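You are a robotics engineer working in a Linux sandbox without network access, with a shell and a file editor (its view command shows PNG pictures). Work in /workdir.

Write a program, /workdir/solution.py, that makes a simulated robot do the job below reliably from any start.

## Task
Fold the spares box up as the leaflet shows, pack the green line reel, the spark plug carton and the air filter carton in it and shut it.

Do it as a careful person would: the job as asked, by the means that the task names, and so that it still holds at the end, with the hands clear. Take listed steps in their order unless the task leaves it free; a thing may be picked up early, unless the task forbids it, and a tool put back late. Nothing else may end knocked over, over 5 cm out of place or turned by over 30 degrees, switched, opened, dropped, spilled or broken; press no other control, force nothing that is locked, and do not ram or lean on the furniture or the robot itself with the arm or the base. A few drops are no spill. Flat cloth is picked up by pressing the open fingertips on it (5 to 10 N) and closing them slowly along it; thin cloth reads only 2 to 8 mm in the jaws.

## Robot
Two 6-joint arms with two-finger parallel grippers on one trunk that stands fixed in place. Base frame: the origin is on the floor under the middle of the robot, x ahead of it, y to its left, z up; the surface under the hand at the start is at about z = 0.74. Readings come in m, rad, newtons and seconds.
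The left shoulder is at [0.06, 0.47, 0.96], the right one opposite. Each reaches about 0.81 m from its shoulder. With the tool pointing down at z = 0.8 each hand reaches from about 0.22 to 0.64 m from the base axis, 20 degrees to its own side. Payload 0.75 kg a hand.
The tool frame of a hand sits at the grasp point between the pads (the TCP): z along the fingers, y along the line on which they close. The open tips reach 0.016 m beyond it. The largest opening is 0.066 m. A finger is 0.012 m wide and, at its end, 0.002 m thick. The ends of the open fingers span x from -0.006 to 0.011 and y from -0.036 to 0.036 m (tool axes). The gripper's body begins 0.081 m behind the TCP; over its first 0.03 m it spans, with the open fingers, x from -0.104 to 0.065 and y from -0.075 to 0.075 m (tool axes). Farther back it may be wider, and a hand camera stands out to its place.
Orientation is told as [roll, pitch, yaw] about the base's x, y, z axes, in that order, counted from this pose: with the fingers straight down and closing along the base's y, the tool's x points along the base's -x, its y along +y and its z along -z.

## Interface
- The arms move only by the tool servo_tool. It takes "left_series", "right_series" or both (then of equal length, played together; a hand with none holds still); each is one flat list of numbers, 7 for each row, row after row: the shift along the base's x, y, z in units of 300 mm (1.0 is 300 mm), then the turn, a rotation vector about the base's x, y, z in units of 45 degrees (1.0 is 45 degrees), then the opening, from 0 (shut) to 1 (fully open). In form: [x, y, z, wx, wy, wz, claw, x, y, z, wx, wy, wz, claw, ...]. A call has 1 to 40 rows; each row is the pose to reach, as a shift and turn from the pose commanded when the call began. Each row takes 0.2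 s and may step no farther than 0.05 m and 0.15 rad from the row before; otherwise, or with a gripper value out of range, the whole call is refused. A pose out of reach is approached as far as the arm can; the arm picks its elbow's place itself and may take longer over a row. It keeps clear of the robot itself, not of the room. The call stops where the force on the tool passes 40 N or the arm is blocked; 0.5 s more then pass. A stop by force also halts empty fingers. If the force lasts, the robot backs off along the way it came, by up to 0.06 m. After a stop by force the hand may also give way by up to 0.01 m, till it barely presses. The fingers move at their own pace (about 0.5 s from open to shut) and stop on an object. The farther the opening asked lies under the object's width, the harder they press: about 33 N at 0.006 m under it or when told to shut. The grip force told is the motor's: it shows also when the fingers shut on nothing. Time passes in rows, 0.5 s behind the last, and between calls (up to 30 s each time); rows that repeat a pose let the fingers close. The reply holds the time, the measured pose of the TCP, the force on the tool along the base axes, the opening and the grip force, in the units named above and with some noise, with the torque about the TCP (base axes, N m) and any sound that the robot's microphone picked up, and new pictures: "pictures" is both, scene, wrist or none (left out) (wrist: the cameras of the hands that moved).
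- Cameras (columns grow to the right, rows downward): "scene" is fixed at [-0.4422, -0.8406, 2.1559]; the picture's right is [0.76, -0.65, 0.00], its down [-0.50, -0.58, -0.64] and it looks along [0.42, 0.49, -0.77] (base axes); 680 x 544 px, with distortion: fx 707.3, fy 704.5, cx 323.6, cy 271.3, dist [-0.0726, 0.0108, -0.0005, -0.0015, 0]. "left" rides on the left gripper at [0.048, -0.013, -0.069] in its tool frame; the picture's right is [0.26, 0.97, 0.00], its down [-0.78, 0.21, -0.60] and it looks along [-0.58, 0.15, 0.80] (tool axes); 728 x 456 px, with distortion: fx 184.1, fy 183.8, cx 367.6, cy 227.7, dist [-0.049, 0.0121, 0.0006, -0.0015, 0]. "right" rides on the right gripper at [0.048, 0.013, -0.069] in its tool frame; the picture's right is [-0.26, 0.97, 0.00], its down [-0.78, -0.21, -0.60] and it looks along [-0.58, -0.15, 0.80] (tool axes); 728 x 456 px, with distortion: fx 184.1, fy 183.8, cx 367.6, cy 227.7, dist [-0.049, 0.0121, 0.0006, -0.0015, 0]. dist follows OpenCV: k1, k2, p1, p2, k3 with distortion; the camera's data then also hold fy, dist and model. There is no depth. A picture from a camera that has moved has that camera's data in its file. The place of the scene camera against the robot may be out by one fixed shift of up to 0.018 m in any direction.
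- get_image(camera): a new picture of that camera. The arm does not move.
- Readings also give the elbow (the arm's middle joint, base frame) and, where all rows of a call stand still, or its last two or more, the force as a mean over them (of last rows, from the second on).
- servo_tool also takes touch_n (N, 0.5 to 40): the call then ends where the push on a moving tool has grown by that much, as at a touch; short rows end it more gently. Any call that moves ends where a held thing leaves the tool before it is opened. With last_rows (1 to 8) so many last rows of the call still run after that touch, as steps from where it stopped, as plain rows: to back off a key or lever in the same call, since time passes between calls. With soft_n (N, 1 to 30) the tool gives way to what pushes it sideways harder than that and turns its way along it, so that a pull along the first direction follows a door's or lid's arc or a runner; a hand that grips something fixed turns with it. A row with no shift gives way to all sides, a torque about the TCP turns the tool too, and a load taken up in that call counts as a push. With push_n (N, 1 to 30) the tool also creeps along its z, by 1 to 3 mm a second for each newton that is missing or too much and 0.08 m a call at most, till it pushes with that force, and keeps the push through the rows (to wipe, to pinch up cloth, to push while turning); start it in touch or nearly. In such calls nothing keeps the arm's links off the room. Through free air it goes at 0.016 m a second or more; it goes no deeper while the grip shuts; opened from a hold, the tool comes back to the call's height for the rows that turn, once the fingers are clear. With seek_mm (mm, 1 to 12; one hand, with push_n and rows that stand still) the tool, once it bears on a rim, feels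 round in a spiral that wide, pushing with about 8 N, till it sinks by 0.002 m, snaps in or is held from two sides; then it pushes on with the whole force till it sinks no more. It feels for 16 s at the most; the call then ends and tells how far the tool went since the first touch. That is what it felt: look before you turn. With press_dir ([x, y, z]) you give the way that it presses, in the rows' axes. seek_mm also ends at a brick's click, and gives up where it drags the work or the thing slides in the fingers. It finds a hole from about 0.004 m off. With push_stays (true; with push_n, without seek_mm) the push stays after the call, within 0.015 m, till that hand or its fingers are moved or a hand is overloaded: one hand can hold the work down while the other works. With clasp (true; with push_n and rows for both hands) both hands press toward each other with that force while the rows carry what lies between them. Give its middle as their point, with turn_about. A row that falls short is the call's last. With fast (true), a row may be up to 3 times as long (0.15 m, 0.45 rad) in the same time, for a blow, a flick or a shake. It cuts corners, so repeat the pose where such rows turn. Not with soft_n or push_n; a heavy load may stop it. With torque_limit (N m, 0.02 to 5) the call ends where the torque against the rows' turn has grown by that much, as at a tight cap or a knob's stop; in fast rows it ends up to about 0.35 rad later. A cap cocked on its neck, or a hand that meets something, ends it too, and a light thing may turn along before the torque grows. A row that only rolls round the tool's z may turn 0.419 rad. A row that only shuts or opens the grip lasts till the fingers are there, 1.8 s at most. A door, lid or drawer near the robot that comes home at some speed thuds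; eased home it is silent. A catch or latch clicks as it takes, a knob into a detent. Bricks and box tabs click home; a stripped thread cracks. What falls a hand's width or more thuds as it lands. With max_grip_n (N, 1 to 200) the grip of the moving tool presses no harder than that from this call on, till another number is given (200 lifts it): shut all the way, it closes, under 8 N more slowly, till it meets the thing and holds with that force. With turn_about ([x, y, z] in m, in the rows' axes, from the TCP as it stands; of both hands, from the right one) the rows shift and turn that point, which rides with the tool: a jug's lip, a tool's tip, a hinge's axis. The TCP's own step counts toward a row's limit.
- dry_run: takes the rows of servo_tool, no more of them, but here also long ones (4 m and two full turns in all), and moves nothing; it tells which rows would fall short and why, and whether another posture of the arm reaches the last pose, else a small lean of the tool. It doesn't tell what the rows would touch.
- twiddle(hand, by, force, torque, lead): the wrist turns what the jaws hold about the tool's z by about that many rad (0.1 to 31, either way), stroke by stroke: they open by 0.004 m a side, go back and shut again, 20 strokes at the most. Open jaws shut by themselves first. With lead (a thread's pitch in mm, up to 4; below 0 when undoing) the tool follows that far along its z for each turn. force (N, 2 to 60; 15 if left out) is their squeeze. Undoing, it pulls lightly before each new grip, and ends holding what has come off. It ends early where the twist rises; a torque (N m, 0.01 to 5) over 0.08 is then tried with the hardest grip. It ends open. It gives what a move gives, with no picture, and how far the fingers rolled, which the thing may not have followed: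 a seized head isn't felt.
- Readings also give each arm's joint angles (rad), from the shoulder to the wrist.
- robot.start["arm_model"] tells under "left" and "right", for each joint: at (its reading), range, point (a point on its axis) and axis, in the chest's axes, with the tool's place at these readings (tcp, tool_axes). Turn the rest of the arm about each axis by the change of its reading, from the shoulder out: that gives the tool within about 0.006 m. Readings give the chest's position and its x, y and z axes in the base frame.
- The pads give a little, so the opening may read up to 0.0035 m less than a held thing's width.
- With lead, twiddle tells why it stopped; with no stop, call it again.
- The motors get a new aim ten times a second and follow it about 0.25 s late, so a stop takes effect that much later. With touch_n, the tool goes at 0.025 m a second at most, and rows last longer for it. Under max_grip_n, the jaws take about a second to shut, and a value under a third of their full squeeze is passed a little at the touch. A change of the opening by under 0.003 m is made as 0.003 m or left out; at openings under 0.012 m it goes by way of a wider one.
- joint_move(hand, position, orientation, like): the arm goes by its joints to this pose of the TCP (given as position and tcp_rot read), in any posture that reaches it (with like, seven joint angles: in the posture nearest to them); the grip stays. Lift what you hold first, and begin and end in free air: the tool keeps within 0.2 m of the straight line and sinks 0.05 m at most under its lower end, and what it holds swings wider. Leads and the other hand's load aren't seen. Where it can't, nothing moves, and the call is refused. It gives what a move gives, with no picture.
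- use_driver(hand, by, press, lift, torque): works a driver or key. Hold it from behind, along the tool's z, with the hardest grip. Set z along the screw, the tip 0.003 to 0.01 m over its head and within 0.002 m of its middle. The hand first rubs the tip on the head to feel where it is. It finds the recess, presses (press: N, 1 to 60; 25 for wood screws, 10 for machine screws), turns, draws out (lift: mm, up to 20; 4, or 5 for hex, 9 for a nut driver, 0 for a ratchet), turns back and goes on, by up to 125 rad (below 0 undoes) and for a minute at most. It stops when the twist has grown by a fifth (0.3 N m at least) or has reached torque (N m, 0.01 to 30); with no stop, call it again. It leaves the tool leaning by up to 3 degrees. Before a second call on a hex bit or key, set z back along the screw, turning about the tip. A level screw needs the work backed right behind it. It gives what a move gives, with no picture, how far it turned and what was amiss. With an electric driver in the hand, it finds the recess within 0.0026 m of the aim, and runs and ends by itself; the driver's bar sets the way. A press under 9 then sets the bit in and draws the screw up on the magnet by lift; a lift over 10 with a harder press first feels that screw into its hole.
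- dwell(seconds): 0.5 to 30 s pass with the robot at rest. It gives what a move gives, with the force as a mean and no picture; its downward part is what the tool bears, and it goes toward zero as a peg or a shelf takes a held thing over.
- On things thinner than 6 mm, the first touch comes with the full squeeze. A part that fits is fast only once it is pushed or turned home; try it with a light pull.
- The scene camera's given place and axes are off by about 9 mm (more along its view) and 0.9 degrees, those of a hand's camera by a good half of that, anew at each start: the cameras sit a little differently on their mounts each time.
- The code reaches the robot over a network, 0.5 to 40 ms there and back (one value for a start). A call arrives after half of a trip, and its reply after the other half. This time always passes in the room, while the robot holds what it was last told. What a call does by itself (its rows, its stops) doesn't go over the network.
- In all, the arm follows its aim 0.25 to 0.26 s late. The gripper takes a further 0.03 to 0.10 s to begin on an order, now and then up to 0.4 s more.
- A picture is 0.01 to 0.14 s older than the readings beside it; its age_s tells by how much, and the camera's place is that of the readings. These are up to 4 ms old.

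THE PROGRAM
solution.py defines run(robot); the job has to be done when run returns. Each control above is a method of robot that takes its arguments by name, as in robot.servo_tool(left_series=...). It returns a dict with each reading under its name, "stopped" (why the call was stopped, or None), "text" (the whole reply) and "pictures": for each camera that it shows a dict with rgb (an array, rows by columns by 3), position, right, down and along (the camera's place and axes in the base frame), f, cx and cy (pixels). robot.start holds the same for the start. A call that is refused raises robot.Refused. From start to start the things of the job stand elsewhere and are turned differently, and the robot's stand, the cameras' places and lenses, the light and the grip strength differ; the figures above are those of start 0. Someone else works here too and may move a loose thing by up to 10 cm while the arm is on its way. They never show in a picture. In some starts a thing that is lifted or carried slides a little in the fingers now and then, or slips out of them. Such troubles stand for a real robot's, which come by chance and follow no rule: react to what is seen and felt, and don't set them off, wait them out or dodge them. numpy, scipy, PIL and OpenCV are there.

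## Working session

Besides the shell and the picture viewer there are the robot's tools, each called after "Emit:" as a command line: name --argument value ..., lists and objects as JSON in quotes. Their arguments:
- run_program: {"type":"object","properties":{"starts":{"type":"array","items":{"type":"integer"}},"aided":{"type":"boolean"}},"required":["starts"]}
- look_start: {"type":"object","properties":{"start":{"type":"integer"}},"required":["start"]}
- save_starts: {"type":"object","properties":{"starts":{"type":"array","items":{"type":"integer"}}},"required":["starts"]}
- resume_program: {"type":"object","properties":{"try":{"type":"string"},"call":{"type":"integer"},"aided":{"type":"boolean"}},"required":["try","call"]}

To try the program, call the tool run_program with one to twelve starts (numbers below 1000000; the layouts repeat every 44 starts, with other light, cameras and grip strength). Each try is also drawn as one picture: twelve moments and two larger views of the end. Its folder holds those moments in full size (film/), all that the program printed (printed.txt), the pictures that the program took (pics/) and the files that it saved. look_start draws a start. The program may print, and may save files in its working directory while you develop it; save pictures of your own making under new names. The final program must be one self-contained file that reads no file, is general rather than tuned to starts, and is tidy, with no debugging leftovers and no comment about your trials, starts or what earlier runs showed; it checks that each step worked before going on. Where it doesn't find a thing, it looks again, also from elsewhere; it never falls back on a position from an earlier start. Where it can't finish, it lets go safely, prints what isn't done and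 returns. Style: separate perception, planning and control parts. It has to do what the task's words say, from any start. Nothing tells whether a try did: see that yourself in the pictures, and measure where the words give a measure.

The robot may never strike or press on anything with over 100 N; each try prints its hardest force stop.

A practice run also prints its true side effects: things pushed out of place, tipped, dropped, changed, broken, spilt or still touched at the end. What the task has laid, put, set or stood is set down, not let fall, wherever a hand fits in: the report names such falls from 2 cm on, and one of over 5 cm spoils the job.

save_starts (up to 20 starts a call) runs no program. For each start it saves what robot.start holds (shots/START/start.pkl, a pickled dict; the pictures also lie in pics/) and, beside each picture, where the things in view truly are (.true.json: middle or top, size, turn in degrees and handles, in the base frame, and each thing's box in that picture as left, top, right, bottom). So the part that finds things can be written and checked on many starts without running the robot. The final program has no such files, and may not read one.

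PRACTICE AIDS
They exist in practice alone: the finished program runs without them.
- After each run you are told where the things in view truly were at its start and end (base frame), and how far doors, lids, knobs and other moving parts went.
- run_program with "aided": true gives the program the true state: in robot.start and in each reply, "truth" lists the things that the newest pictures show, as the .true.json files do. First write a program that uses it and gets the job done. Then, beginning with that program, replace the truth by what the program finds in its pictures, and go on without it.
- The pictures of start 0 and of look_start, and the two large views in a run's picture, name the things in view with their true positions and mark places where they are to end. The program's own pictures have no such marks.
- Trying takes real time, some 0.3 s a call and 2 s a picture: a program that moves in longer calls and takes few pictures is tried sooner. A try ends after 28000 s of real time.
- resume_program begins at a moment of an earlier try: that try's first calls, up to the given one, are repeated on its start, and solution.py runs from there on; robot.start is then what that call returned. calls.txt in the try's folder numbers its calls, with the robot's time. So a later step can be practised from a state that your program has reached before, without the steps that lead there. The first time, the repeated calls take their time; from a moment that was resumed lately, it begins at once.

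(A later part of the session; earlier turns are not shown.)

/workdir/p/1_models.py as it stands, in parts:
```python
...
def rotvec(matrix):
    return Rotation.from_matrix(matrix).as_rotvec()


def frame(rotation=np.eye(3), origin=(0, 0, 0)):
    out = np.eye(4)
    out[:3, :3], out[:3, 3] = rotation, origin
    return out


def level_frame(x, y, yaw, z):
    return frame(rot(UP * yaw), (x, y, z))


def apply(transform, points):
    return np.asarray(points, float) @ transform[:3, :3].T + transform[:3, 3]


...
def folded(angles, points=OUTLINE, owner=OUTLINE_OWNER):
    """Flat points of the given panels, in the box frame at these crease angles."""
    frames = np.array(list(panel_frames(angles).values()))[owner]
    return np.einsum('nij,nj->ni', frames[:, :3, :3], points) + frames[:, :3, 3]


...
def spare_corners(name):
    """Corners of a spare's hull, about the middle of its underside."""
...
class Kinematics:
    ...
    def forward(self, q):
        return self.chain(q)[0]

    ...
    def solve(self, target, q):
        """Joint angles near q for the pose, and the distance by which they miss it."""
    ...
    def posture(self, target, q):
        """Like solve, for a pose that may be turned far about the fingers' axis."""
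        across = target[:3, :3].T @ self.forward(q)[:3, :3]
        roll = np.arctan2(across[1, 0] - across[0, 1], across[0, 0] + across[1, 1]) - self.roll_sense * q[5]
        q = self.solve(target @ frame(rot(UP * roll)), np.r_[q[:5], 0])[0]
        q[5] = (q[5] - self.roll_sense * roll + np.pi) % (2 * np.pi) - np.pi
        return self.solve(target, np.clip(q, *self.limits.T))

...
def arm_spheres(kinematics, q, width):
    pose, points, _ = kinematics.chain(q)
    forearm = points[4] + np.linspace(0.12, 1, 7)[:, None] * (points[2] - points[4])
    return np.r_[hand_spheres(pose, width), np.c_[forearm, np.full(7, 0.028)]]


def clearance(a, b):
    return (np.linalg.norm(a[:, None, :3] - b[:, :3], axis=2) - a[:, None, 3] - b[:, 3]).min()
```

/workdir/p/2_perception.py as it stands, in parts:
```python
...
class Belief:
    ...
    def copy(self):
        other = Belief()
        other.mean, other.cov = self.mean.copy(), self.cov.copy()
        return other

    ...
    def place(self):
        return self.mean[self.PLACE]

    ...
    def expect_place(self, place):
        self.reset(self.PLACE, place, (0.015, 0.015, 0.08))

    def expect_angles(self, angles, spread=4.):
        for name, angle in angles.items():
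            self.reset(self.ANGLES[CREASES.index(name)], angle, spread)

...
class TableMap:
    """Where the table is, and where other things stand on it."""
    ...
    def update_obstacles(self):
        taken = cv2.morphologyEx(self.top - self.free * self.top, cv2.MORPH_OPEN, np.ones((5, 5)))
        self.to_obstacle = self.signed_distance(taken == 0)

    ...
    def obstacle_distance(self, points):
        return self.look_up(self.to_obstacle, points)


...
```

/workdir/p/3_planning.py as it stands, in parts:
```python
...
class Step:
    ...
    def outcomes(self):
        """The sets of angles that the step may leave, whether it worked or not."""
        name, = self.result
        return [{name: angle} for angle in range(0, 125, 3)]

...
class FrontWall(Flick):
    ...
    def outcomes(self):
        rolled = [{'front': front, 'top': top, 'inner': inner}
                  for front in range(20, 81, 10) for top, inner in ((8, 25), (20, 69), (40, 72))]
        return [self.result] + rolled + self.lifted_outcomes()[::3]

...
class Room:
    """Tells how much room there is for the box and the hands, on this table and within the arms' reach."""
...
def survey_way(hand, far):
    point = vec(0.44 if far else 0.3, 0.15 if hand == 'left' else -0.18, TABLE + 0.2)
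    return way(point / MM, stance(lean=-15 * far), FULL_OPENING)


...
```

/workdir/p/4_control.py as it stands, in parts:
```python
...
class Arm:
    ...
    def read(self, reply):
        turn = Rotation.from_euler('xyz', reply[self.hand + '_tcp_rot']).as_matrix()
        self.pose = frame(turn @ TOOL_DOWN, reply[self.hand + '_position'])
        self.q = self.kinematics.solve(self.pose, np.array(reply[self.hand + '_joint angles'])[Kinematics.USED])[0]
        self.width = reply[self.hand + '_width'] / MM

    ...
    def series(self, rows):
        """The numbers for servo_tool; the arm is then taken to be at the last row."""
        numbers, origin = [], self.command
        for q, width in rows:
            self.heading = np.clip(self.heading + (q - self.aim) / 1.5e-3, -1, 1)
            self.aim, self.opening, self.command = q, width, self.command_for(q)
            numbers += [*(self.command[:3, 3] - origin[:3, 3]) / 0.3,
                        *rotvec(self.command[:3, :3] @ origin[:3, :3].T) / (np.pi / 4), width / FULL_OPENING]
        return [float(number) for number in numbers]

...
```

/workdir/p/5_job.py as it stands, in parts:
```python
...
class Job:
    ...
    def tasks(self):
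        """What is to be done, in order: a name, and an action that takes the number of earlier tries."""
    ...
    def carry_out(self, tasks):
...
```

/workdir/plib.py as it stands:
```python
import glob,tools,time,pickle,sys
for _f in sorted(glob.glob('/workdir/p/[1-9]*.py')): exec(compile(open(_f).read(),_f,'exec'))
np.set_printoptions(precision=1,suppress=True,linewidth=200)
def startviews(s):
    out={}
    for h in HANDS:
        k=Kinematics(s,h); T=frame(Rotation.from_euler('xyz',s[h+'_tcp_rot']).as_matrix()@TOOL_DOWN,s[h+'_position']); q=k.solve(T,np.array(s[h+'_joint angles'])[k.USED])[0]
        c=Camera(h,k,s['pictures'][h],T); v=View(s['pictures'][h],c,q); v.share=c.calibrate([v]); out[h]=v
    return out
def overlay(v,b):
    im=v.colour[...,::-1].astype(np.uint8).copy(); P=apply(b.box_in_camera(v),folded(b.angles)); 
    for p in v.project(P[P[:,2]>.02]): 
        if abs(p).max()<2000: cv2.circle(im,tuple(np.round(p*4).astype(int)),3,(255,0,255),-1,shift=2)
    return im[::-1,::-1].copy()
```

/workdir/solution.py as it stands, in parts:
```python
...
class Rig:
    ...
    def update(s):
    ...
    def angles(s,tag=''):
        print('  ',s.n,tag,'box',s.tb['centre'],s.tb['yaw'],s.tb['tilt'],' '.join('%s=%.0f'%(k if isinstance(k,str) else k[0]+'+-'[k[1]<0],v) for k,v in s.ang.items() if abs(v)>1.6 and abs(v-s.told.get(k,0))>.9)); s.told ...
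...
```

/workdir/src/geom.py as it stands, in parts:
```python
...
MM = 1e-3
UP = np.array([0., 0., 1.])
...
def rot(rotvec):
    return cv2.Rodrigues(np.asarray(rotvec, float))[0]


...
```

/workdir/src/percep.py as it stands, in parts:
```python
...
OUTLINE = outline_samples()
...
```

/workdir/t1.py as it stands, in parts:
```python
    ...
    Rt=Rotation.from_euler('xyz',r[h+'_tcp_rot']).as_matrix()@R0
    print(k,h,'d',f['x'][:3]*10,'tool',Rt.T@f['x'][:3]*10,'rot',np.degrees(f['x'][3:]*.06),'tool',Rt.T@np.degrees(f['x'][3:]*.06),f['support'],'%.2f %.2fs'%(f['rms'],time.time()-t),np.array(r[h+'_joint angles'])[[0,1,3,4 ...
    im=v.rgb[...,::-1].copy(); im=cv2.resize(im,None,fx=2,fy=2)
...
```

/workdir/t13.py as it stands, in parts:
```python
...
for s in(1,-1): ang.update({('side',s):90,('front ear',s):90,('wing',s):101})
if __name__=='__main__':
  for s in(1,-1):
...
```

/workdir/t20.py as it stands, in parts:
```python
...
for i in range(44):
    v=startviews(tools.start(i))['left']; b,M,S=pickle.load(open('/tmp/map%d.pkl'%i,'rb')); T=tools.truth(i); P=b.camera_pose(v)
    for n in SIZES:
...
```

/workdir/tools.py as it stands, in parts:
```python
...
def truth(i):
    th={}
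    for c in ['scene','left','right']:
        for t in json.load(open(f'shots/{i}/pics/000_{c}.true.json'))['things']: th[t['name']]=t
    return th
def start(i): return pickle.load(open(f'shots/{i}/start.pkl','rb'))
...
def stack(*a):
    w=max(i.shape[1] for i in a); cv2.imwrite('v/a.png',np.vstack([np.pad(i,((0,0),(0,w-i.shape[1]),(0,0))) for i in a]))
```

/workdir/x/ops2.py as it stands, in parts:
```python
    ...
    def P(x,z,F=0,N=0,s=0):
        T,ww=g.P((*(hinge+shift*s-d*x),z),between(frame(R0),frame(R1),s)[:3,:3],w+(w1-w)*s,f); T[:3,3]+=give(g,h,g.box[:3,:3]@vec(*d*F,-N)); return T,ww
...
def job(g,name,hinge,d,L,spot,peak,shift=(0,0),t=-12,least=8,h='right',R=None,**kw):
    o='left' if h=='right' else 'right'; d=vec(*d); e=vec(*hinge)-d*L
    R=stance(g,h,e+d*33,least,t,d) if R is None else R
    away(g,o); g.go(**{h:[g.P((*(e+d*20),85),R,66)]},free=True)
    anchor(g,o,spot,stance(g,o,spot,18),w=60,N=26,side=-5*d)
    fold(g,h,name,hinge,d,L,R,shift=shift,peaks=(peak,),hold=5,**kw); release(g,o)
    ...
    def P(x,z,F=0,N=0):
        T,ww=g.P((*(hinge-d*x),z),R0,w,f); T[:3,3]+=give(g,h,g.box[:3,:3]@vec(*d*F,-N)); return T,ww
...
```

```bash
cd /workdir; cat > dev/mock.py <<'E'
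exec(open('plib.py').read())
import inspect
class FakeRobot:
    class Refused(Exception): pass
    def __init__(s,i): s.start=tools.start(i)
def where():
    return '>'.join('%s:%d'%(f.function,f.lineno) for f in inspect.stack()[2:7][::-1] if f.filename.endswith('5_job.py'))
class MockRig(Rig):
    rows=0; calls=0; pics=0; notes=None; pending=None
    def note(s,k,v,lim):
        if v<lim:
            key=(s.task,k,where()); s.notes[key]=min(s.notes.get(key,1),v)
    def call(s,method,hands,**a):
        s.calls+=1
        if method=='servo_tool':
            for h in HANDS:
                if h+'_series' in a:
                    R=np.array(a[h+'_series']).reshape(-1,7); P=np.r_[np.zeros((1,7)),R]
                    d=np.linalg.norm(np.diff(P[:,:3],axis=0),axis=1).max()*.3
                    t=max(np.linalg.norm(rotvec(rot(x[3:6]*np.pi/4)@rot(y[3:6]*np.pi/4).T)) for x,y in zip(P[1:],P))
                    s.note('step',.05-d,0); s.note('turn',.15-t,0); s.note('open',min(R[:,6].min(),1-R[:,6].max()),0)
                    arm=s.arms[h]
                    if inspect.stack()[1].function=='lift':
                        arm.q=arm.kinematics.solve(frame(origin=R[-1,:3]*.3)@arm.kinematics.forward(arm.q),arm.q)[0]
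                    else: arm.q=arm.aim
                    arm.pose=arm.kinematics.forward(arm.q); arm.width=arm.opening
            s.rows+=len(R)+2.5
        if method=='dwell': s.rows+=a['seconds']*5
    def jump(s,hand,q):
        super().jump(hand,q); a=s.arms[hand]; a.q=q; a.pose=a.kinematics.forward(q); s.rows+=4
    def picture(s,h): s.pics+=1
    def look(s,*hands,outcomes=()):
        s.pics+=len(hands)
        if s.pending and outcomes: s.belief.expect_angles(s.pending)
        return []
    def set_fingers(s,hand,width,rows=3,**o):
        super().set_fingers(hand,width,rows,**o)
        if width==0 and 'push_n' not in o: s.arms[hand].width=s.held or 3
        return s.arms[hand].width
    held=0; free=False
    def move(s,ways,base=None,step=30,turn=.11,free=False,**o):
        s.free=free; super().move(ways,base,step,turn,free,**o)
        if s.held: s.arms['left'].width=s.held
    def keep_apart(s,paths,count):
        inward=np.cross(UP,OUTLINE_ALONG); card=apply(s.belief.box,np.concatenate([folded(s.belief.angles,OUTLINE+inward*d*MM)[::2] for d in(0,15)])); card=np.c_[card,np.full(len(card),FACE*MM)]
        for row in range(count):
            B={}
            for h in HANDS:
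                arm=s.arms[h]; q,w=paths[h][row] if h in paths else (arm.q,arm.width); B[h]=S=arm_spheres(arm.kinematics,q,w)
                if h not in paths: continue
                xo,zo=S[:,0]-.165,S[:,2]-.835; s.note(h+' bench',(np.where(zo>0,np.hypot(np.maximum(xo,0),zo),xo)-S[:,3])[:-7].min(),.008)
                s.note(h+' body-table',(S[FINGER_SPHERES:,2]-S[FINGER_SPHERES:,3]).min()-TABLE,.004)
                foot=S[:,:2]-np.outer(S[:,2]-TABLE,(.55,0)); m=(S[:,0]>.42)&(foot[:,0]>.36)&(S[:,2]-S[:,3]<TABLE+.27)
                s.note(h+' leaflet',np.where(m,s.table.obstacle_distance(foot)-S[:,3],1).min(),.002)
                s.note(h+' roll',3.05-abs(q[5]),0)
                s.note(h+' reach',.6-np.linalg.norm(S[-8,:3]-arm.kinematics.shoulder),0)
                s.note(h+' body-card',clearance(S[FINGER_SPHERES:],card),.002)
                if s.free:
                    s.note(h+' finger-card',clearance(S[:FINGER_SPHERES],card),-.0005)
                    o=[apply(T,spare_corners(n)) for n,T in s.job.spares.items() if n!=s.job.moving]
                    o=np.concatenate(o); s.note(h+' spare',clearance(S,np.c_[o,np.zeros(len(o))]),.002)
            s.note('hands',clearance(B['left'],B['right']),.004)
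class MockJob(Job):
    moving=None
    def __init__(s,i):
        super().__init__(FakeRobot(i)); s.i=i; s.rig.__class__=MockRig; s.rig.notes={}; s.rig.job=s; s.ev=[]
    def survey(s,tries):
        b,M,S=pickle.load(open('/tmp/map%d.pkl'%s.i,'rb')); T=tools.truth(s.i)
        S={n:level_frame(*T[n]['centre'][:2],np.radians(T[n]['yaw']),TABLE) if n in T else S[n] for n in SIZES}
        b.mean[3:]=0; M.free[:int((.45-.1)/M.CELL)]=1; M.free[:,int((.1+.66)/M.CELL):]=1; M.update_obstacles()
        s.rig.belief,s.rig.table,s.spares=b,M,S; s.room=Room(M,{h:a.kinematics for h,a in s.rig.arms.items()})
        for h in HANDS:
            a=s.rig.arms[h]; s.rig.jump(h,a.kinematics.posture(survey_way(h,1).pose,a.q)[0])
    def spot_spares(s,views,names=SLOTS): return list(names)
    def flick(s,step):
        s.rig.pending={'front':0,'top':4,'inner':20} if isinstance(step,FrontWall) else {step.crease:15}
        super().flick(step)
    def fold(s,steps,tries):
        s.step=steps[0]; super().fold(steps,tries)
    def bend(s,step,tries):
        super().bend(step,tries); s.rig.belief.expect_angles(step.result)
    def swing_ear(s,step,tries):
        super().swing_ear(step,tries); s.rig.belief.expect_angles(step.result)
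    def raise_back(s,step,tries):
        super().raise_back(step,tries); s.rig.belief.expect_angles(step.result)
    def check(s,step): s.rig.pending=step.result; super().check(step); s.rig.pending=None
    def drag(s,place):
        s.ev.append('drag(%s %.3f %.3f %.0f)'%(s.rig.task[12:],*place[:2],np.degrees(place[2]))); super().drag(place)
    def carry(s,name,*a):
        s.moving=name; r=super().carry(name,*a); s.moving=None
        s.ev.append('%s(%s)'%(name.split()[1],'%.2f %.2f'%tuple(s.spares[name][:2,3]) if r else 'NO')); return r
    def pick_up(s,name,carry): s.rig.held=carry.size; super().pick_up(name,carry)
    def put_down(s,name,carry,h): super().put_down(name,carry,h); s.rig.held=0
if __name__=='__main__':
  import traceback
  for i in map(int,sys.argv[1:]):
    j=MockJob(i); t=time.time()
    try:
        for n,a in j.tasks(): j.rig.task=n; a(0)
    except Trouble as e: print('  TROUBLE',j.rig.task,e,[f'{f.name}:{f.lineno}' for f in traceback.extract_tb(e.__traceback__)][2:])
    print(i,'cpu %.0f sim %.0f s pics %d calls %d'%(time.time()-t,j.rig.rows/5,j.rig.pics,j.rig.calls),' '.join(j.ev))
    for k,v in j.rig.notes.items(): print('    %-28s %-18s %6.1f %s'%(k[0],k[1],v*1000,k[2]))
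E
time python3 dev/mock.py 8 2>&1 | tail -80
```

```text
8 cpu 33 sim 675 s pics 98 calls 318 filter(0.40 0.26) line(0.31 0.24) plug(0.38 0.35) drag(far side 0.380 -0.100 4) drag(far front ear 0.355 -0.000 6) filter(0.32 0.02) line(0.33 -0.03) plug(0.39 -0.00)
    folding the back             right body-card     -17.6 raise_back:310
    folding the back             right body-card     -18.8 raise_back:311
    folding the back             right body-card     -16.4 raise_back:313
    packing the green line reel  left body-card        1.7 put_down:144
    packing the green line reel  left body-card        1.7 put_down:147
    packing the green line reel  left body-card       -0.2 put_down:153
    shutting the box             right body-card     -15.8 shut:339
    shutting the box             right body-card     -15.6 shut:342
    shutting the box             right body-card     -15.5 shut:344
    shutting the box             right body-card     -17.7 shut:347
    shutting the box             right finger-card   -12.6 shut:349
real	0m33.661s
user	0m29.744s
sys	0m2.572s
```

```bash
cd /workdir; ls runs/064_start8/pics | head -8; ls runs/064_start8/pics | wc -l; du -sh runs/064_start8/pics; python3 - <<'E'
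import pickle,cv2,glob,numpy as np
L=pickle.load(open('runs/064_start8/log.pkl','rb'))
n,r=L[0]; print(n,r.keys()); p=r['pictures']['left']; print({k:v for k,v in p.items() if k!='rgb'})
for f in sorted(glob.glob('runs/064_start8/pics/*left.*g'))[-12:]:
    im=cv2.imread(f)[...,::-1]; print(f,im.shape,np.abs(im.astype(int)-p['rgb']).mean())
E
tail -5 runs/064_start8/calls.txt; (nohup python3 dev/mock.py $(seq 0 25) $(seq 27 32) $(seq 34 43) > /tmp/mock.txt 2>&1 &)
```

```text
525_right.json
525_right.png
529_left.json
529_left.png
539_left.json
539_left.png
541_left.json
541_left.png
26
5.7M	runs/064_start8/pics
4 dict_keys(['stopped', 'text', 'taken', 'truth', 'pictures'])
{'position': array([0.3288, 0.197 , 0.8856]), 'right': array([-0.2288,  0.6736, -0.7028]), 'down': array([0.7661, 0.5701, 0.297 ]), 'along': array([ 0.6007, -0.4706, -0.6463]), 'f': 184.1, 'cx': 367.6, 'cy': 227.7, 'fy': 183.8, 'dist': array([-0.049 ,  0.0121,  0.0006, -0.0015,  0.    ]), 'model': 'radial', 'age_s': 0.021}
runs/064_start8/pics/529_left.png (456, 728, 3) 0.0
runs/064_start8/pics/539_left.png (456, 728, 3) 48.310642391234495
runs/064_start8/pics/541_left.png (456, 728, 3) 53.75289987789988
runs/064_start8/pics/542_left.png (456, 728, 3) 63.07799446532999
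runs/064_start8/pics/544_left.png (456, 728, 3) 67.336463153075
runs/064_start8/pics/546_left.png (456, 728, 3) 66.9975168289313
runs/064_start8/pics/547_left.png (456, 728, 3) 51.205299908424905
runs/064_start8/pics/549_left.png (456, 728, 3) 49.7623315098644
runs/064_start8/pics/551_left.png (456, 728, 3) 82.81739605423816
runs/064_start8/pics/558_left.png (456, 728, 3) 81.01705284846732
487 657.8 s servo_tool
488 658.5 s joint_move
489 658.5 s get_image
490 669.0 s dwell
491 669.0 s get_image
```

```bash
cd /workdir; pgrep -af mock.py | head -2; grep -v -E "raise_back:31[013]|shut:3[34]" /tmp/mock.txt | head -60
```

```text
(no output)
```

```bash
cd /workdir; cat > dev/aid.py <<'E'


# ---- development layer (never part of the final program)
import pickle, time, traceback, os
np.set_printoptions(precision=1, suppress=True, linewidth=200)
class D:
    t=0; n=0; ang={}; things={}; task=''; looks=[]; snaps={}; log=None; fresh=set(); rig=None; pics=0
def dlog(*a):
    print('%4d %6.1f'%(D.n,D.t),*a,file=D.log,flush=True)
def say(*a):
    dlog(*a); print(D.n,*a)
def tname(n):
    n=n[11:]; w='far ' if n.startswith('left') else 'near ' if n.startswith('right') else ''
    if w: n=n.split(' ',1)[1]
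    return w+{'front wall':'front','wall top':'top','inner wall':'inner','back wall':'back','lid flap':'flap','lid wing':'wing'}.get(n,n)
def short(n): return ''.join(w[0] for w in n.split()).upper() if ' ' in n else n
class Proxy:
    def __init__(s,r): s.r=r; s.Refused=r.Refused; s.start=r.start
    def __getattr__(s,m):
        def f(**a):
            try: r=getattr(s.r,m)(**a)
            except s.Refused as e: D.n+=1; dlog(m,'REFUSED',str(e)[:300]); raise
            D.n+=1; D.t=r.get('t',D.t); D.fresh=set()
            for x in r.get('truth') or []:
                D.things[x['name']]=x
                if 'now' in x: D.ang[tname(x['name'])]=x['now']; D.fresh.add(tname(x['name']))
            src='>'.join('%s:%d'%(f.name,f.lineno) for f in traceback.extract_stack()[:-1] if f.name not in('f','call','<lambda>','run','<module>','wrapped') and 'solution' in f.filename)
            if m=='get_image': D.raw=r['pictures'][a['camera']]; D.pics+=1
            else:
                hs=[h for h in HANDS if h+'_series' in a or a.get('hand')==h]
                dlog(m[:5],src[-60:],*['%s n%d w%.1f F%s'%(h[0],len(a.get(h+'_series',[]))//7,r[h+'_width']*1000,np.round(r[h+'_contact_force'])) for h in hs],r.get('heard') or '')
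                if r['stopped']: say('STOP',src[-40:],r['stopped'][:100])
                if r.get('heard'): say('heard',r['heard'])
                for l in r['text'].split('\n'):
                    if 'out of reach' in l: say('REACH',src[-40:],l[:200])
            return r
        return f
def true_box():
    x=D.things.get('spares box'); return None if x is None else (*x['centre'][:2],(x['yaw']+360)%360-180,x['tilt'])
_picture=Rig.picture
def picture(s,hand):
    v=_picture(s,hand); p=dict(D.raw); p['rgb']=cv2.imencode('.png',np.ascontiguousarray(p['rgb']))[1]
    v.rec=dict(n=D.n,hand=hand,q=v.q,pic=p,ang=dict(D.ang),fresh=set(D.fresh),box=true_box(),things={k:x for k,x in D.things.items() if k in SIZES},task=D.task,
               belief=(s.belief.mean.copy(),s.belief.cov.copy()),arms={h:(a.q,a.width) for h,a in s.arms.items()})
    D.looks.append(('pic',v.rec)); return v
Rig.picture=picture
_track=track_box
def track_box(belief,views,table,outcomes=(),*more,**kw):
    rec=dict(ns=[v.rec['n'] for v in views],prior=(belief.mean.copy(),belief.cov.copy()),outcomes=list(outcomes),task=D.task,more=(more,kw)); D.looks.append(('look',rec))
    fresh=set().union(*[v.rec['fresh'] for v in views])
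    try: b=_track(belief,views,table,outcomes,*more,**kw)
    except Trouble:
        say('LOST',true_box(),belief.place,' '.join('%s %.0f/%.0f'%(short(k),belief.angles[k],D.ang[k]) for k in fresh if abs(belief.angles[k]-D.ang[k])>4))
        if not CHEAT: raise
        b=belief.copy(); b.expect_angles({k:D.ang[k] for k in fresh},1); T=true_box(); b.expect_place((*T[:2],np.radians(T[2])))
        for v in views: b.fit(v)
    rec['post']=(b.mean.copy(),b.cov.copy()); T=true_box()
    if T:
        e=np.r_[(b.place[:2]-T[:2])*1000,(np.degrees(b.place[2])-T[2]+180)%360-180]
        bad={k for k in fresh if abs(b.angles[k]-D.ang[k])>6}
        dlog('look',''.join(v.camera.hand[0] for v in views),T,'err',e,' '.join('%s %.0f/%.0f'%(short(k),b.angles[k],D.ang[k]) for k in CREASES if k in fresh and(abs(b.angles[k]-D.ang[k])>2.5 or outcomes and k in outcomes[0])))
        if bad or np.abs(e[:2]).max()>20 or abs(e[2])>5: say('off',np.round(e),' '.join('%s %.0f/%.0f'%(short(k),b.angles[k],D.ang[k]) for k in bad))
        if CHEAT and bad: b.expect_angles({k:D.ang[k] for k in bad},1)
    return b
def snapshot(job):
    r=job.rig
    return pickle.dumps(dict(n=D.n,t=D.t,start=D.start,ang=D.ang,things=D.things,arms={h:{k:v for k,v in a.__dict__.items() if k!='kinematics'} for h,a in r.arms.items()},
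        cams={h:(c.mount,c.table_tint) for h,c in r.cameras.items()},belief=(r.belief.mean,r.belief.cov),table=r.table and r.table.__dict__,clicks=r.clicks,
        job={k:v for k,v in job.__dict__.items() if k not in('rig','room','folds')}))
def restore(job,S):
    r=job.rig; D.n,D.t,D.ang,D.things=S['n'],S['t'],S['ang'],S['things']; r.clicks=S['clicks']; job.__dict__.update(S['job'])
    for h in HANDS: r.arms[h].__dict__.update(S['arms'][h]); r.cameras[h].mount,r.cameras[h].table_tint=S['cams'][h]
    r.belief.mean,r.belief.cov=S['belief']; r.table=TableMap.__new__(TableMap); r.table.__dict__.update(S['table']); job.room=Room(r.table,{h:a.kinematics for h,a in r.arms.items()})
def run(robot):
    D.log=open('dev.txt','w'); robot=Proxy(robot); S=None; D.looks=[]; D.snaps={}; D.n=0; D.ang={}; D.things={}
    if RESUME:
        snaps={k:pickle.loads(v) for k,v in pickle.load(open('/workdir/runs/%s/snaps.pkl'%RESUME,'rb')).items()}; t=robot.start.get('t')
        first=min(snaps,key=lambda k:abs(snaps[k]['t']-t)) if t is not None else FIRST; S=snaps[first]; print('resumed',first,S['t'],t); robot.start=S['start']
    D.start={k:v for k,v in robot.start.items() if k!='pictures'}; D.start['pictures']={h:{k:v for k,v in p.items() if k!='rgb'} for h,p in robot.start['pictures'].items()}
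    job=Job(robot); D.rig=job.rig
    if S: restore(job,S)
    def wrap(name,action):
        def wrapped(tries):
            D.task=name; D.snaps[name,tries]=snapshot(job); dlog('==',name,tries); n,t=D.n,D.t; before=dict(D.ang)
            if STOP and STOP in name: raise SystemExit
            try: action(tries)
            except Trouble as e:
                say('TROUBLE',name,tries,e,'>'.join('%s:%d'%(f.name,f.lineno) for f in traceback.extract_tb(e.__traceback__)[2:])[-60:])
                if HALT: raise SystemExit
                raise
            finally:
                T=true_box()
                say('%s@%d %ds'%(name.replace('folding the ','').replace('packing the ','')[:14],n,D.t-t),'%.3f %.3f %.0f'%T[:3] if T else '',' '.join('%s=%.0f'%(short(k),v) for k,v in D.ang.items() if abs(v-before.get(k,0))>2.5))
        return name,wrapped
    tasks=[wrap(*t) for t in job.tasks()]
    if S: tasks=tasks[[n for n,_ in tasks].index(first[0]):]
    try: job.carry_out(tasks)
    except SystemExit: pass
    finally:
        D.snaps['end',0]=snapshot(job); pickle.dump(D.snaps,open('snaps.pkl','wb')); pickle.dump(D.looks,open('looks.pkl','wb'))
        say('END t=%d pics=%d'%(D.t,D.pics))
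E
cat > build.sh <<'E'
#!/bin/bash
# ./build.sh final | ./build.sh [NAME=value ...]
cd /workdir; cat p/[1-9]*.py > solution.py
if [ "$1" != final ]; then cat dev/aid.py >> solution.py; echo "RESUME=None; FIRST=None; CHEAT=False; HALT=False; STOP=None" >> solution.py; for a in "$@"; do if [ -f "$a" ]; then cat "$a"; else echo "$a"; fi >> solution.py; done; fi
python3 -m py_compile solution.py
E
chmod +x build.sh; ./build.sh CHEAT=True HALT=True
```

```text
(no output)
```

Emit:
run_program --starts '[8]' --aided true

```text
start 8: the program ran to its end; ended at 233 s after 160 calls; force stops 0; side effects: spares box is still touched; picture: runs/065_start8/film.png
truly, at the start (base frame, m): spares box middle [0.425, -0.163, 0.741], turned -169.0 degrees; green line reel middle [0.348, 0.196, 0.749], turned -109.0 degrees; spares box inside top [0.425, -0.165, 0.743], turned -169.0 degrees; spark plug carton middle [0.446, 0.175, 0.749], turned -116.0 degrees; air filter carton middle [0.539, 0.202, 0.748], turned -74.0 degrees; spares box inner wall middle [0.397, -0.02, 0.741], turned to 0.0 degrees (shut 90.0, open 0.0); spares box right side middle [0.323, -0.183, 0.741], turned to 0.0 degrees (shut 90.0, open 0.0); spares box right front ear middle [0.304, -0.088, 0.741], turned to -0.0 degrees (shut 90.0, open 0.0); spares box wall top middle [0.402, -0.045, 0.741], turned to -0.0 degrees (shut 90.0, open 0.0); spares box front wall middle [0.407, -0.071, 0.741], turned to -0.0 degrees (shut 90.0, open 0.0); spares box right back ear middle [0.341, -0.275, 0.741], turned to 0.0 degrees (shut 90.0, open 0.0); spares box left front ear middle [0.509, -0.048, 0.741], turned to -0.0 degrees (shut 90.0, open 0.0); spares box back wall middle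 [0.443, -0.256, 0.741], turned to -0.0 degrees (shut 90.0, open 0.0); spares box left side middle [0.527, -0.143, 0.741], turned to 0.0 degrees (shut 90.0, open 0.0); spares box right lid wing middle [0.369, -0.364, 0.741], turned to 0.0 degrees (shut 90.0, open 0.0); spares box left back ear middle [0.545, -0.235, 0.741], turned to 0.0 degrees (shut 90.0, open 0.0)
truly, at the end (base frame, m): spares box middle [0.421, -0.063, 0.741], turned -164.0 degrees; green line reel middle [0.314, 0.248, 0.749], turned -109.0 degrees; spares box inside top [0.421, -0.065, 0.743], turned -164.0 degrees; spark plug carton middle [0.38, 0.345, 0.749], turned -116.0 degrees; air filter carton middle [0.399, 0.257, 0.748], turned -75.0 degrees; spares box left side middle [0.502, -0.039, 0.764], turned to 82.4 degrees (shut 90.0, open 0.0); spares box back wall middle [0.448, -0.153, 0.742], turned to 0.0 degrees (shut 90.0, open 0.0); spares box right back ear middle [0.348, -0.182, 0.742], turned to 0.0 degrees (shut 90.0, open 0.0); spares box right side middle [0.321, -0.092, 0.742], turned to 1.3 degrees (shut 90.0, open 0.0); spares box front wall middle [0.394, 0.028, 0.742], turned to 0.1 degrees (shut 90.0, open 0.0); spares box left back ear middle [0.531, -0.128, 0.763], turned to -5.6 degrees (shut 90.0, open 0.0); spares box left front ear middle [0.477, 0.055, 0.763], turned to -5.5 degrees (shut 90.0, open 0.0); spares box wall top middle [0.387, 0.052, 0.742], turned to -0.0 degrees (shut 90.0, open 0.0); spares box inner wall middle [0.38, 0.077, 0.742], turned to 0.0 degrees (shut 90.0, open 0.0); spares box right lid wing middle [0.384, -0.268, 0.742], turned to 0.1 degrees (shut 90.0, open 0.0); spares box right front ear middle [0.294, 0.0, 0.742], turned to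 0.0 degrees (shut 90.0, open 0.0)
truly, parts that move: spares box inner wall turns from 90 (shut) to 0 (open) degrees: 0 at the start, 0 to 0 on the way, 0 at the end; spares box right side turns from 90 (shut) to 0 (open) degrees: 0 at the start, 0 to 3.1 on the way, 1.3 at the end; spares box right front ear turns from 90 (shut) to 0 (open) degrees: -0 at the start, -0 to -0 on the way, 0 at the end; spares box wall top turns from 90 (shut) to 0 (open) degrees: -0 at the start, -0 to -0 on the way, -0 at the end; spares box front wall turns from 90 (shut) to 0 (open) degrees: -0 at the start, -0 to 0.1 on the way, 0.1 at the end; spares box right back ear turns from 90 (shut) to 0 (open) degrees: 0 at the start, 0 to 0 on the way, 0 at the end; spares box left front ear turns from 90 (shut) to 0 (open) degrees: -0 at the start, -19.6 to -0 on the way, -5.5 at the end; spares box back wall turns from 90 (shut) to 0 (open) degrees: -0 at the start, -0 to -0 on the way, 0 at the end
10 finding the bo@0 6s 0.425 -0.163 11 
72 making room fo@10 93s 0.425 -0.163 11 
113 far side@72 66s 0.393 -0.071 1 FFE=-6 FS=83 FBE=-6
160 TROUBLE folding the near side 0 an edge will not lift fold:1633>bend:1663>flick:1652
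160 near side@113 65s 0.421 -0.063 16 
160 END t=232 pics=36
```

```bash
cd /workdir; sed -n '/== making/,$p' runs/065_start8/dev.txt | grep -E "look|==|drag|flick|press" | cut -c1-170 | tail -75
```

```text
  74  104.7 look l (0.425, -0.163, 11.0, 0) err [ 3.9 -2.9  1.3] 
  75  106.3 servo carry_out:1444>fold:1628>drag:1595>arrive:1405>move:1335 r n4 w39.9 F[ 1. -0.  2.] 
  76  106.3 look r (0.425, -0.163, 11.0, 0) err [ 3.5 -2.5  1.2] 
  77  107.7 servo carry_out:1444>fold:1628>drag:1597>move:1335 l n3 w0.0 F[ 2. -2.  2.] r n3 w0.0 F[1. 0. 1.] 
  78  109.4 servo carry_out:1444>fold:1628>drag:1598>move:1335 l n6 w0.0 F[-2.  4. 13.] r n6 w0.0 F[-5. -2. 21.] 
  79  111.5 servo carry_out:1444>fold:1628>drag:1601>move:1335 l n8 w0.0 F[ 2. -5.  3.] r n8 w0.0 F[ 1. -6. 11.] 
  80  112.5 servo carry_out:1444>fold:1628>drag:1609>move:1335 l n2 w0.0 F[ 1. -3.  4.] r n2 w0.0 F[ 5. -3.  8.] 
  81  113.8 servo carry_out:1444>fold:1628>drag:1611>move:1335 l n4 w0.0 F[ 0.  0. -3.] r n4 w0.0 F[-0. -0. -2.] 
  82  115.1 servo carry_out:1444>fold:1628>drag:1613>rest:1399>move:1335 l n4 w65.9 F[ 0. -1. -3.] 
  83  116.8 servo carry_out:1444>fold:1628>drag:1613>rest:1399>move:1335 r n5 w65.9 F[-1. -1. -3.] 
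  85  116.8 look lr (0.395, -0.078, 3.0, 0) err [ 2.7 -1.7  1.1] 
  87  121.8 look l (0.395, -0.078, 3.0, 0) err [ 2.5 -2.2  1.3] 
  88  123.2 servo carry_out:1444>fold:1631>press:1379>move:1335 l n3 w60.0 F[-2.  4.  2.] 
  89  124.3 servo carry_out:1444>fold:1631>press:1380>move:1335 l n3 w59.9 F[-2.  6.  5.] 
  90  125.6 servo carry_out:1444>fold:1631>press:1383>set_fingers:1363 l n4 w60.0 F[ 0. -0. 14.] 
  91  129.3 servo ut:1444>fold:1633>bend:1663>flick:1646>arrive:1405>move:1335 r n16 w65.9 F[-6. -5. -0.] 
  92  129.3 look r (0.396, -0.082, 3.0, 0) err [ 2.9 -1.2  0.8] 
  93  130.4 servo ut:1444>fold:1633>bend:1663>flick:1653>settle:1352>move:1335 r n2 w65.9 F[-7. -3.  2.] 
  94  131.1 servo ut:1444>fold:1633>bend:1663>flick:1653>settle:1358>move:1335 r n1 w65.9 F[ 8.  3. -3.] 
  95  131.8 servo ut:1444>fold:1633>bend:1663>flick:1653>settle:1358>move:1335 r n1 w65.9 F[-0. -1. -2.] 
  96  133.2 servo carry_out:1444>fold:1633>bend:1663>flick:1654>move:1335 r n4 w65.4 F[-1. -2.  5.] 
  97  135.7 servo carry_out:1444>fold:1633>bend:1663>flick:1657>move:1335 r n10 w66.1 F[20.  4.  5.] 
  98  139.0 servo carry_out:1444>fold:1633>bend:1663>flick:1657>move:1335 r n14 w65.9 F[12.  1.  1.] 
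  99  140.8 servo carry_out:1444>fold:1633>bend:1663>flick:1657>move:1335 r n6 w65.9 F[ 6.  4. -2.] 
 100  141.5 servo ut:1444>fold:1633>bend:1663>flick:1659>arrive:1405>move:1335 r n1 w65.9 F[ 6.  4. -2.] 
 101  141.5 look r (0.393, -0.084, 2.0, 0) err [ 1.7 -0.6  0.9] FS 22/22
 113  167.1 look lr (0.393, -0.071, 1.0, 0) err [ 1.6 -1.2  1.1] FFE 0/-6 FBE -0/-6
 113  167.1 == folding the near side 0
 115  172.3 look l (0.393, -0.071, 1.0, 0) err [ 1.  -1.4  1.3] FFE 0/-6 FBE -0/-6
 116  173.7 servo carry_out:1444>fold:1631>press:1379>move:1335 l n3 w60.0 F[-5.  5.  2.] 
 117  174.8 servo carry_out:1444>fold:1631>press:1380>move:1335 l n3 w60.0 F[-5.  6.  5.] 
 118  176.2 servo carry_out:1444>fold:1631>press:1383>set_fingers:1363 l n4 w60.0 F[ 1.  2. 14.] 
 119  180.7 servo ut:1444>fold:1633>bend:1663>flick:1646>arrive:1405>move:1335 r n20 w64.8 F[ 0. -1.  2.] 
 120  180.7 look r (0.394, -0.074, 1.0, 0) err [1.2 1.1 1.7] FFE 0/-6 FBE -0/-6
 121  181.9 servo ut:1444>fold:1633>bend:1663>flick:1653>settle:1352>move:1335 r n2 w64.8 F[-0.  1.  1.] 
 122  182.6 servo ut:1444>fold:1633>bend:1663>flick:1653>settle:1358>move:1335 r n1 w64.8 F[-2. -3.  1.] 
 123  183.4 servo ut:1444>fold:1633>bend:1663>flick:1653>settle:1358>move:1335 r n1 w64.8 F[-0.  0. -3.] 
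 124  184.8 servo carry_out:1444>fold:1633>bend:1663>flick:1654>move:1335 r n4 w65.2 F[-7. -8. 16.] 
 125  187.1 servo carry_out:1444>fold:1633>bend:1663>flick:1657>move:1335 r n9 w65.9 F[-13.  -4.   0.] 
 126  190.2 servo carry_out:1444>fold:1633>bend:1663>flick:1657>move:1335 r n13 w64.8 F[-0.  0. -3.] 
 127  192.0 servo carry_out:1444>fold:1633>bend:1663>flick:1657>move:1335 r n6 w64.8 F[-2. -1. -2.] 
 128  192.7 servo ut:1444>fold:1633>bend:1663>flick:1659>arrive:1405>move:1335 r n1 w64.8 F[ 0. -0. -2.] 
 129  192.7 look r (0.401, -0.073, 4.0, 0) err [1.5 1.6 1. ] FFE 0/-6 FBE -0/-6 NS 3/0
 130  194.0 servo ut:1444>fold:1633>bend:1663>flick:1653>settle:1352>move:1335 r n2 w64.8 F[1. 1. 2.] 
 131  194.7 servo ut:1444>fold:1633>bend:1663>flick:1653>settle:1358>move:1335 r n1 w64.8 F[1. 0. 1.] 
 132  195.5 servo ut:1444>fold:1633>bend:1663>flick:1653>settle:1358>move:1335 r n1 w64.8 F[ 0.  0. -2.] 
 133  196.8 servo carry_out:1444>fold:1633>bend:1663>flick:1654>move:1335 r n4 w65.0 F[-4. -9. 16.] 
 134  199.3 servo carry_out:1444>fold:1633>bend:1663>flick:1657>move:1335 r n10 w65.9 F[-11.  -4.   0.] 
 135  202.4 servo carry_out:1444>fold:1633>bend:1663>flick:1657>move:1335 r n13 w64.8 F[-2.  0. -3.] 
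 136  204.2 servo carry_out:1444>fold:1633>bend:1663>flick:1657>move:1335 r n6 w64.8 F[-1. -0. -3.] 
 137  204.9 servo ut:1444>fold:1633>bend:1663>flick:1659>arrive:1405>move:1335 r n1 w64.8 F[-0. -1. -3.] 
 138  204.9 look r (0.409, -0.07, 8.0, 0) err [1.4 3.1 1.5] FFE 0/-6 FBE -0/-6 NS 7/1
 139  206.2 servo ut:1444>fold:1633>bend:1663>flick:1659>arrive:1405>move:1335 r n2 w64.8 F[-3. -2.  1.] 
 140  206.2 look r (0.409, -0.07, 8.0, 0) err [1.6 2.3 1.6] FFE 0/-6 FBE 0/-6 NS 5/1
 141  207.6 servo ut:1444>fold:1633>bend:1663>flick:1653>settle:1352>move:1335 r n2 w64.8 F[0. 1. 2.] 
 142  208.3 servo ut:1444>fold:1633>bend:1663>flick:1653>settle:1358>move:1335 r n1 w64.8 F[-2. -3.  1.] 
 143  209.0 servo ut:1444>fold:1633>bend:1663>flick:1653>settle:1358>move:1335 r n1 w64.8 F[-1. -0. -1.] 
 144  210.5 servo carry_out:1444>fold:1633>bend:1663>flick:1654>move:1335 r n5 w65.5 F[-6. -8. 18.] 
 145  213.0 servo carry_out:1444>fold:1633>bend:1663>flick:1657>move:1335 r n10 w64.8 F[-1. -1. -2.] 
 146  216.0 servo carry_out:1444>fold:1633>bend:1663>flick:1657>move:1335 r n12 w64.8 F[ 0.  1. -3.] 
 147  217.9 servo carry_out:1444>fold:1633>bend:1663>flick:1657>move:1335 r n7 w64.8 F[-1.  0. -2.] 
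 148  218.6 servo ut:1444>fold:1633>bend:1663>flick:1659>arrive:1405>move:1335 r n1 w64.8 F[-1.  1. -2.] 
 149  218.6 look r (0.416, -0.066, 13.0, 0) err [1.9 2.5 1.7] FFE 0/-6 FBE 0/-6 NS 7/1
 150  220.0 servo ut:1444>fold:1633>bend:1663>flick:1659>arrive:1405>move:1335 r n2 w64.8 F[-1. -2.  1.] 
 151  220.0 look r (0.416, -0.066, 13.0, 0) err [2.4 1.9 1.6] FFE 0/-6 FBE 0/-6 NS 7/1
 152  221.3 servo ut:1444>fold:1633>bend:1663>flick:1653>settle:1352>move:1335 r n2 w64.8 F[ 0. -0.  0.] 
 153  222.0 servo ut:1444>fold:1633>bend:1663>flick:1653>settle:1358>move:1335 r n1 w64.8 F[1. 0. 1.] 
 154  222.7 servo ut:1444>fold:1633>bend:1663>flick:1653>settle:1358>move:1335 r n1 w64.8 F[ 3.  2. -3.] 
 155  224.2 servo carry_out:1444>fold:1633>bend:1663>flick:1654>move:1335 r n5 w65.5 F[-8. -9. 17.] 
 156  227.0 servo carry_out:1444>fold:1633>bend:1663>flick:1657>move:1335 r n11 w64.8 F[-0. -1. -2.] 
 157  229.9 servo carry_out:1444>fold:1633>bend:1663>flick:1657>move:1335 r n12 w64.8 F[-1. -1. -3.] 
 158  231.8 servo carry_out:1444>fold:1633>bend:1663>flick:1657>move:1335 r n7 w64.8 F[-1. -0. -2.] 
 159  232.6 servo ut:1444>fold:1633>bend:1663>flick:1659>arrive:1405>move:1335 r n1 w64.8 F[ 1.  1. -3.] 
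 160  232.6 look r (0.421, -0.063, 16.0, 0) err [1.5 1.3 1.8] FFE 0/-6 FBE 0/-6 NS 1/1
 160  232.6 TROUBLE folding the near side 0 an edge will not lift fold:1633>bend:1663>flick:1652
```

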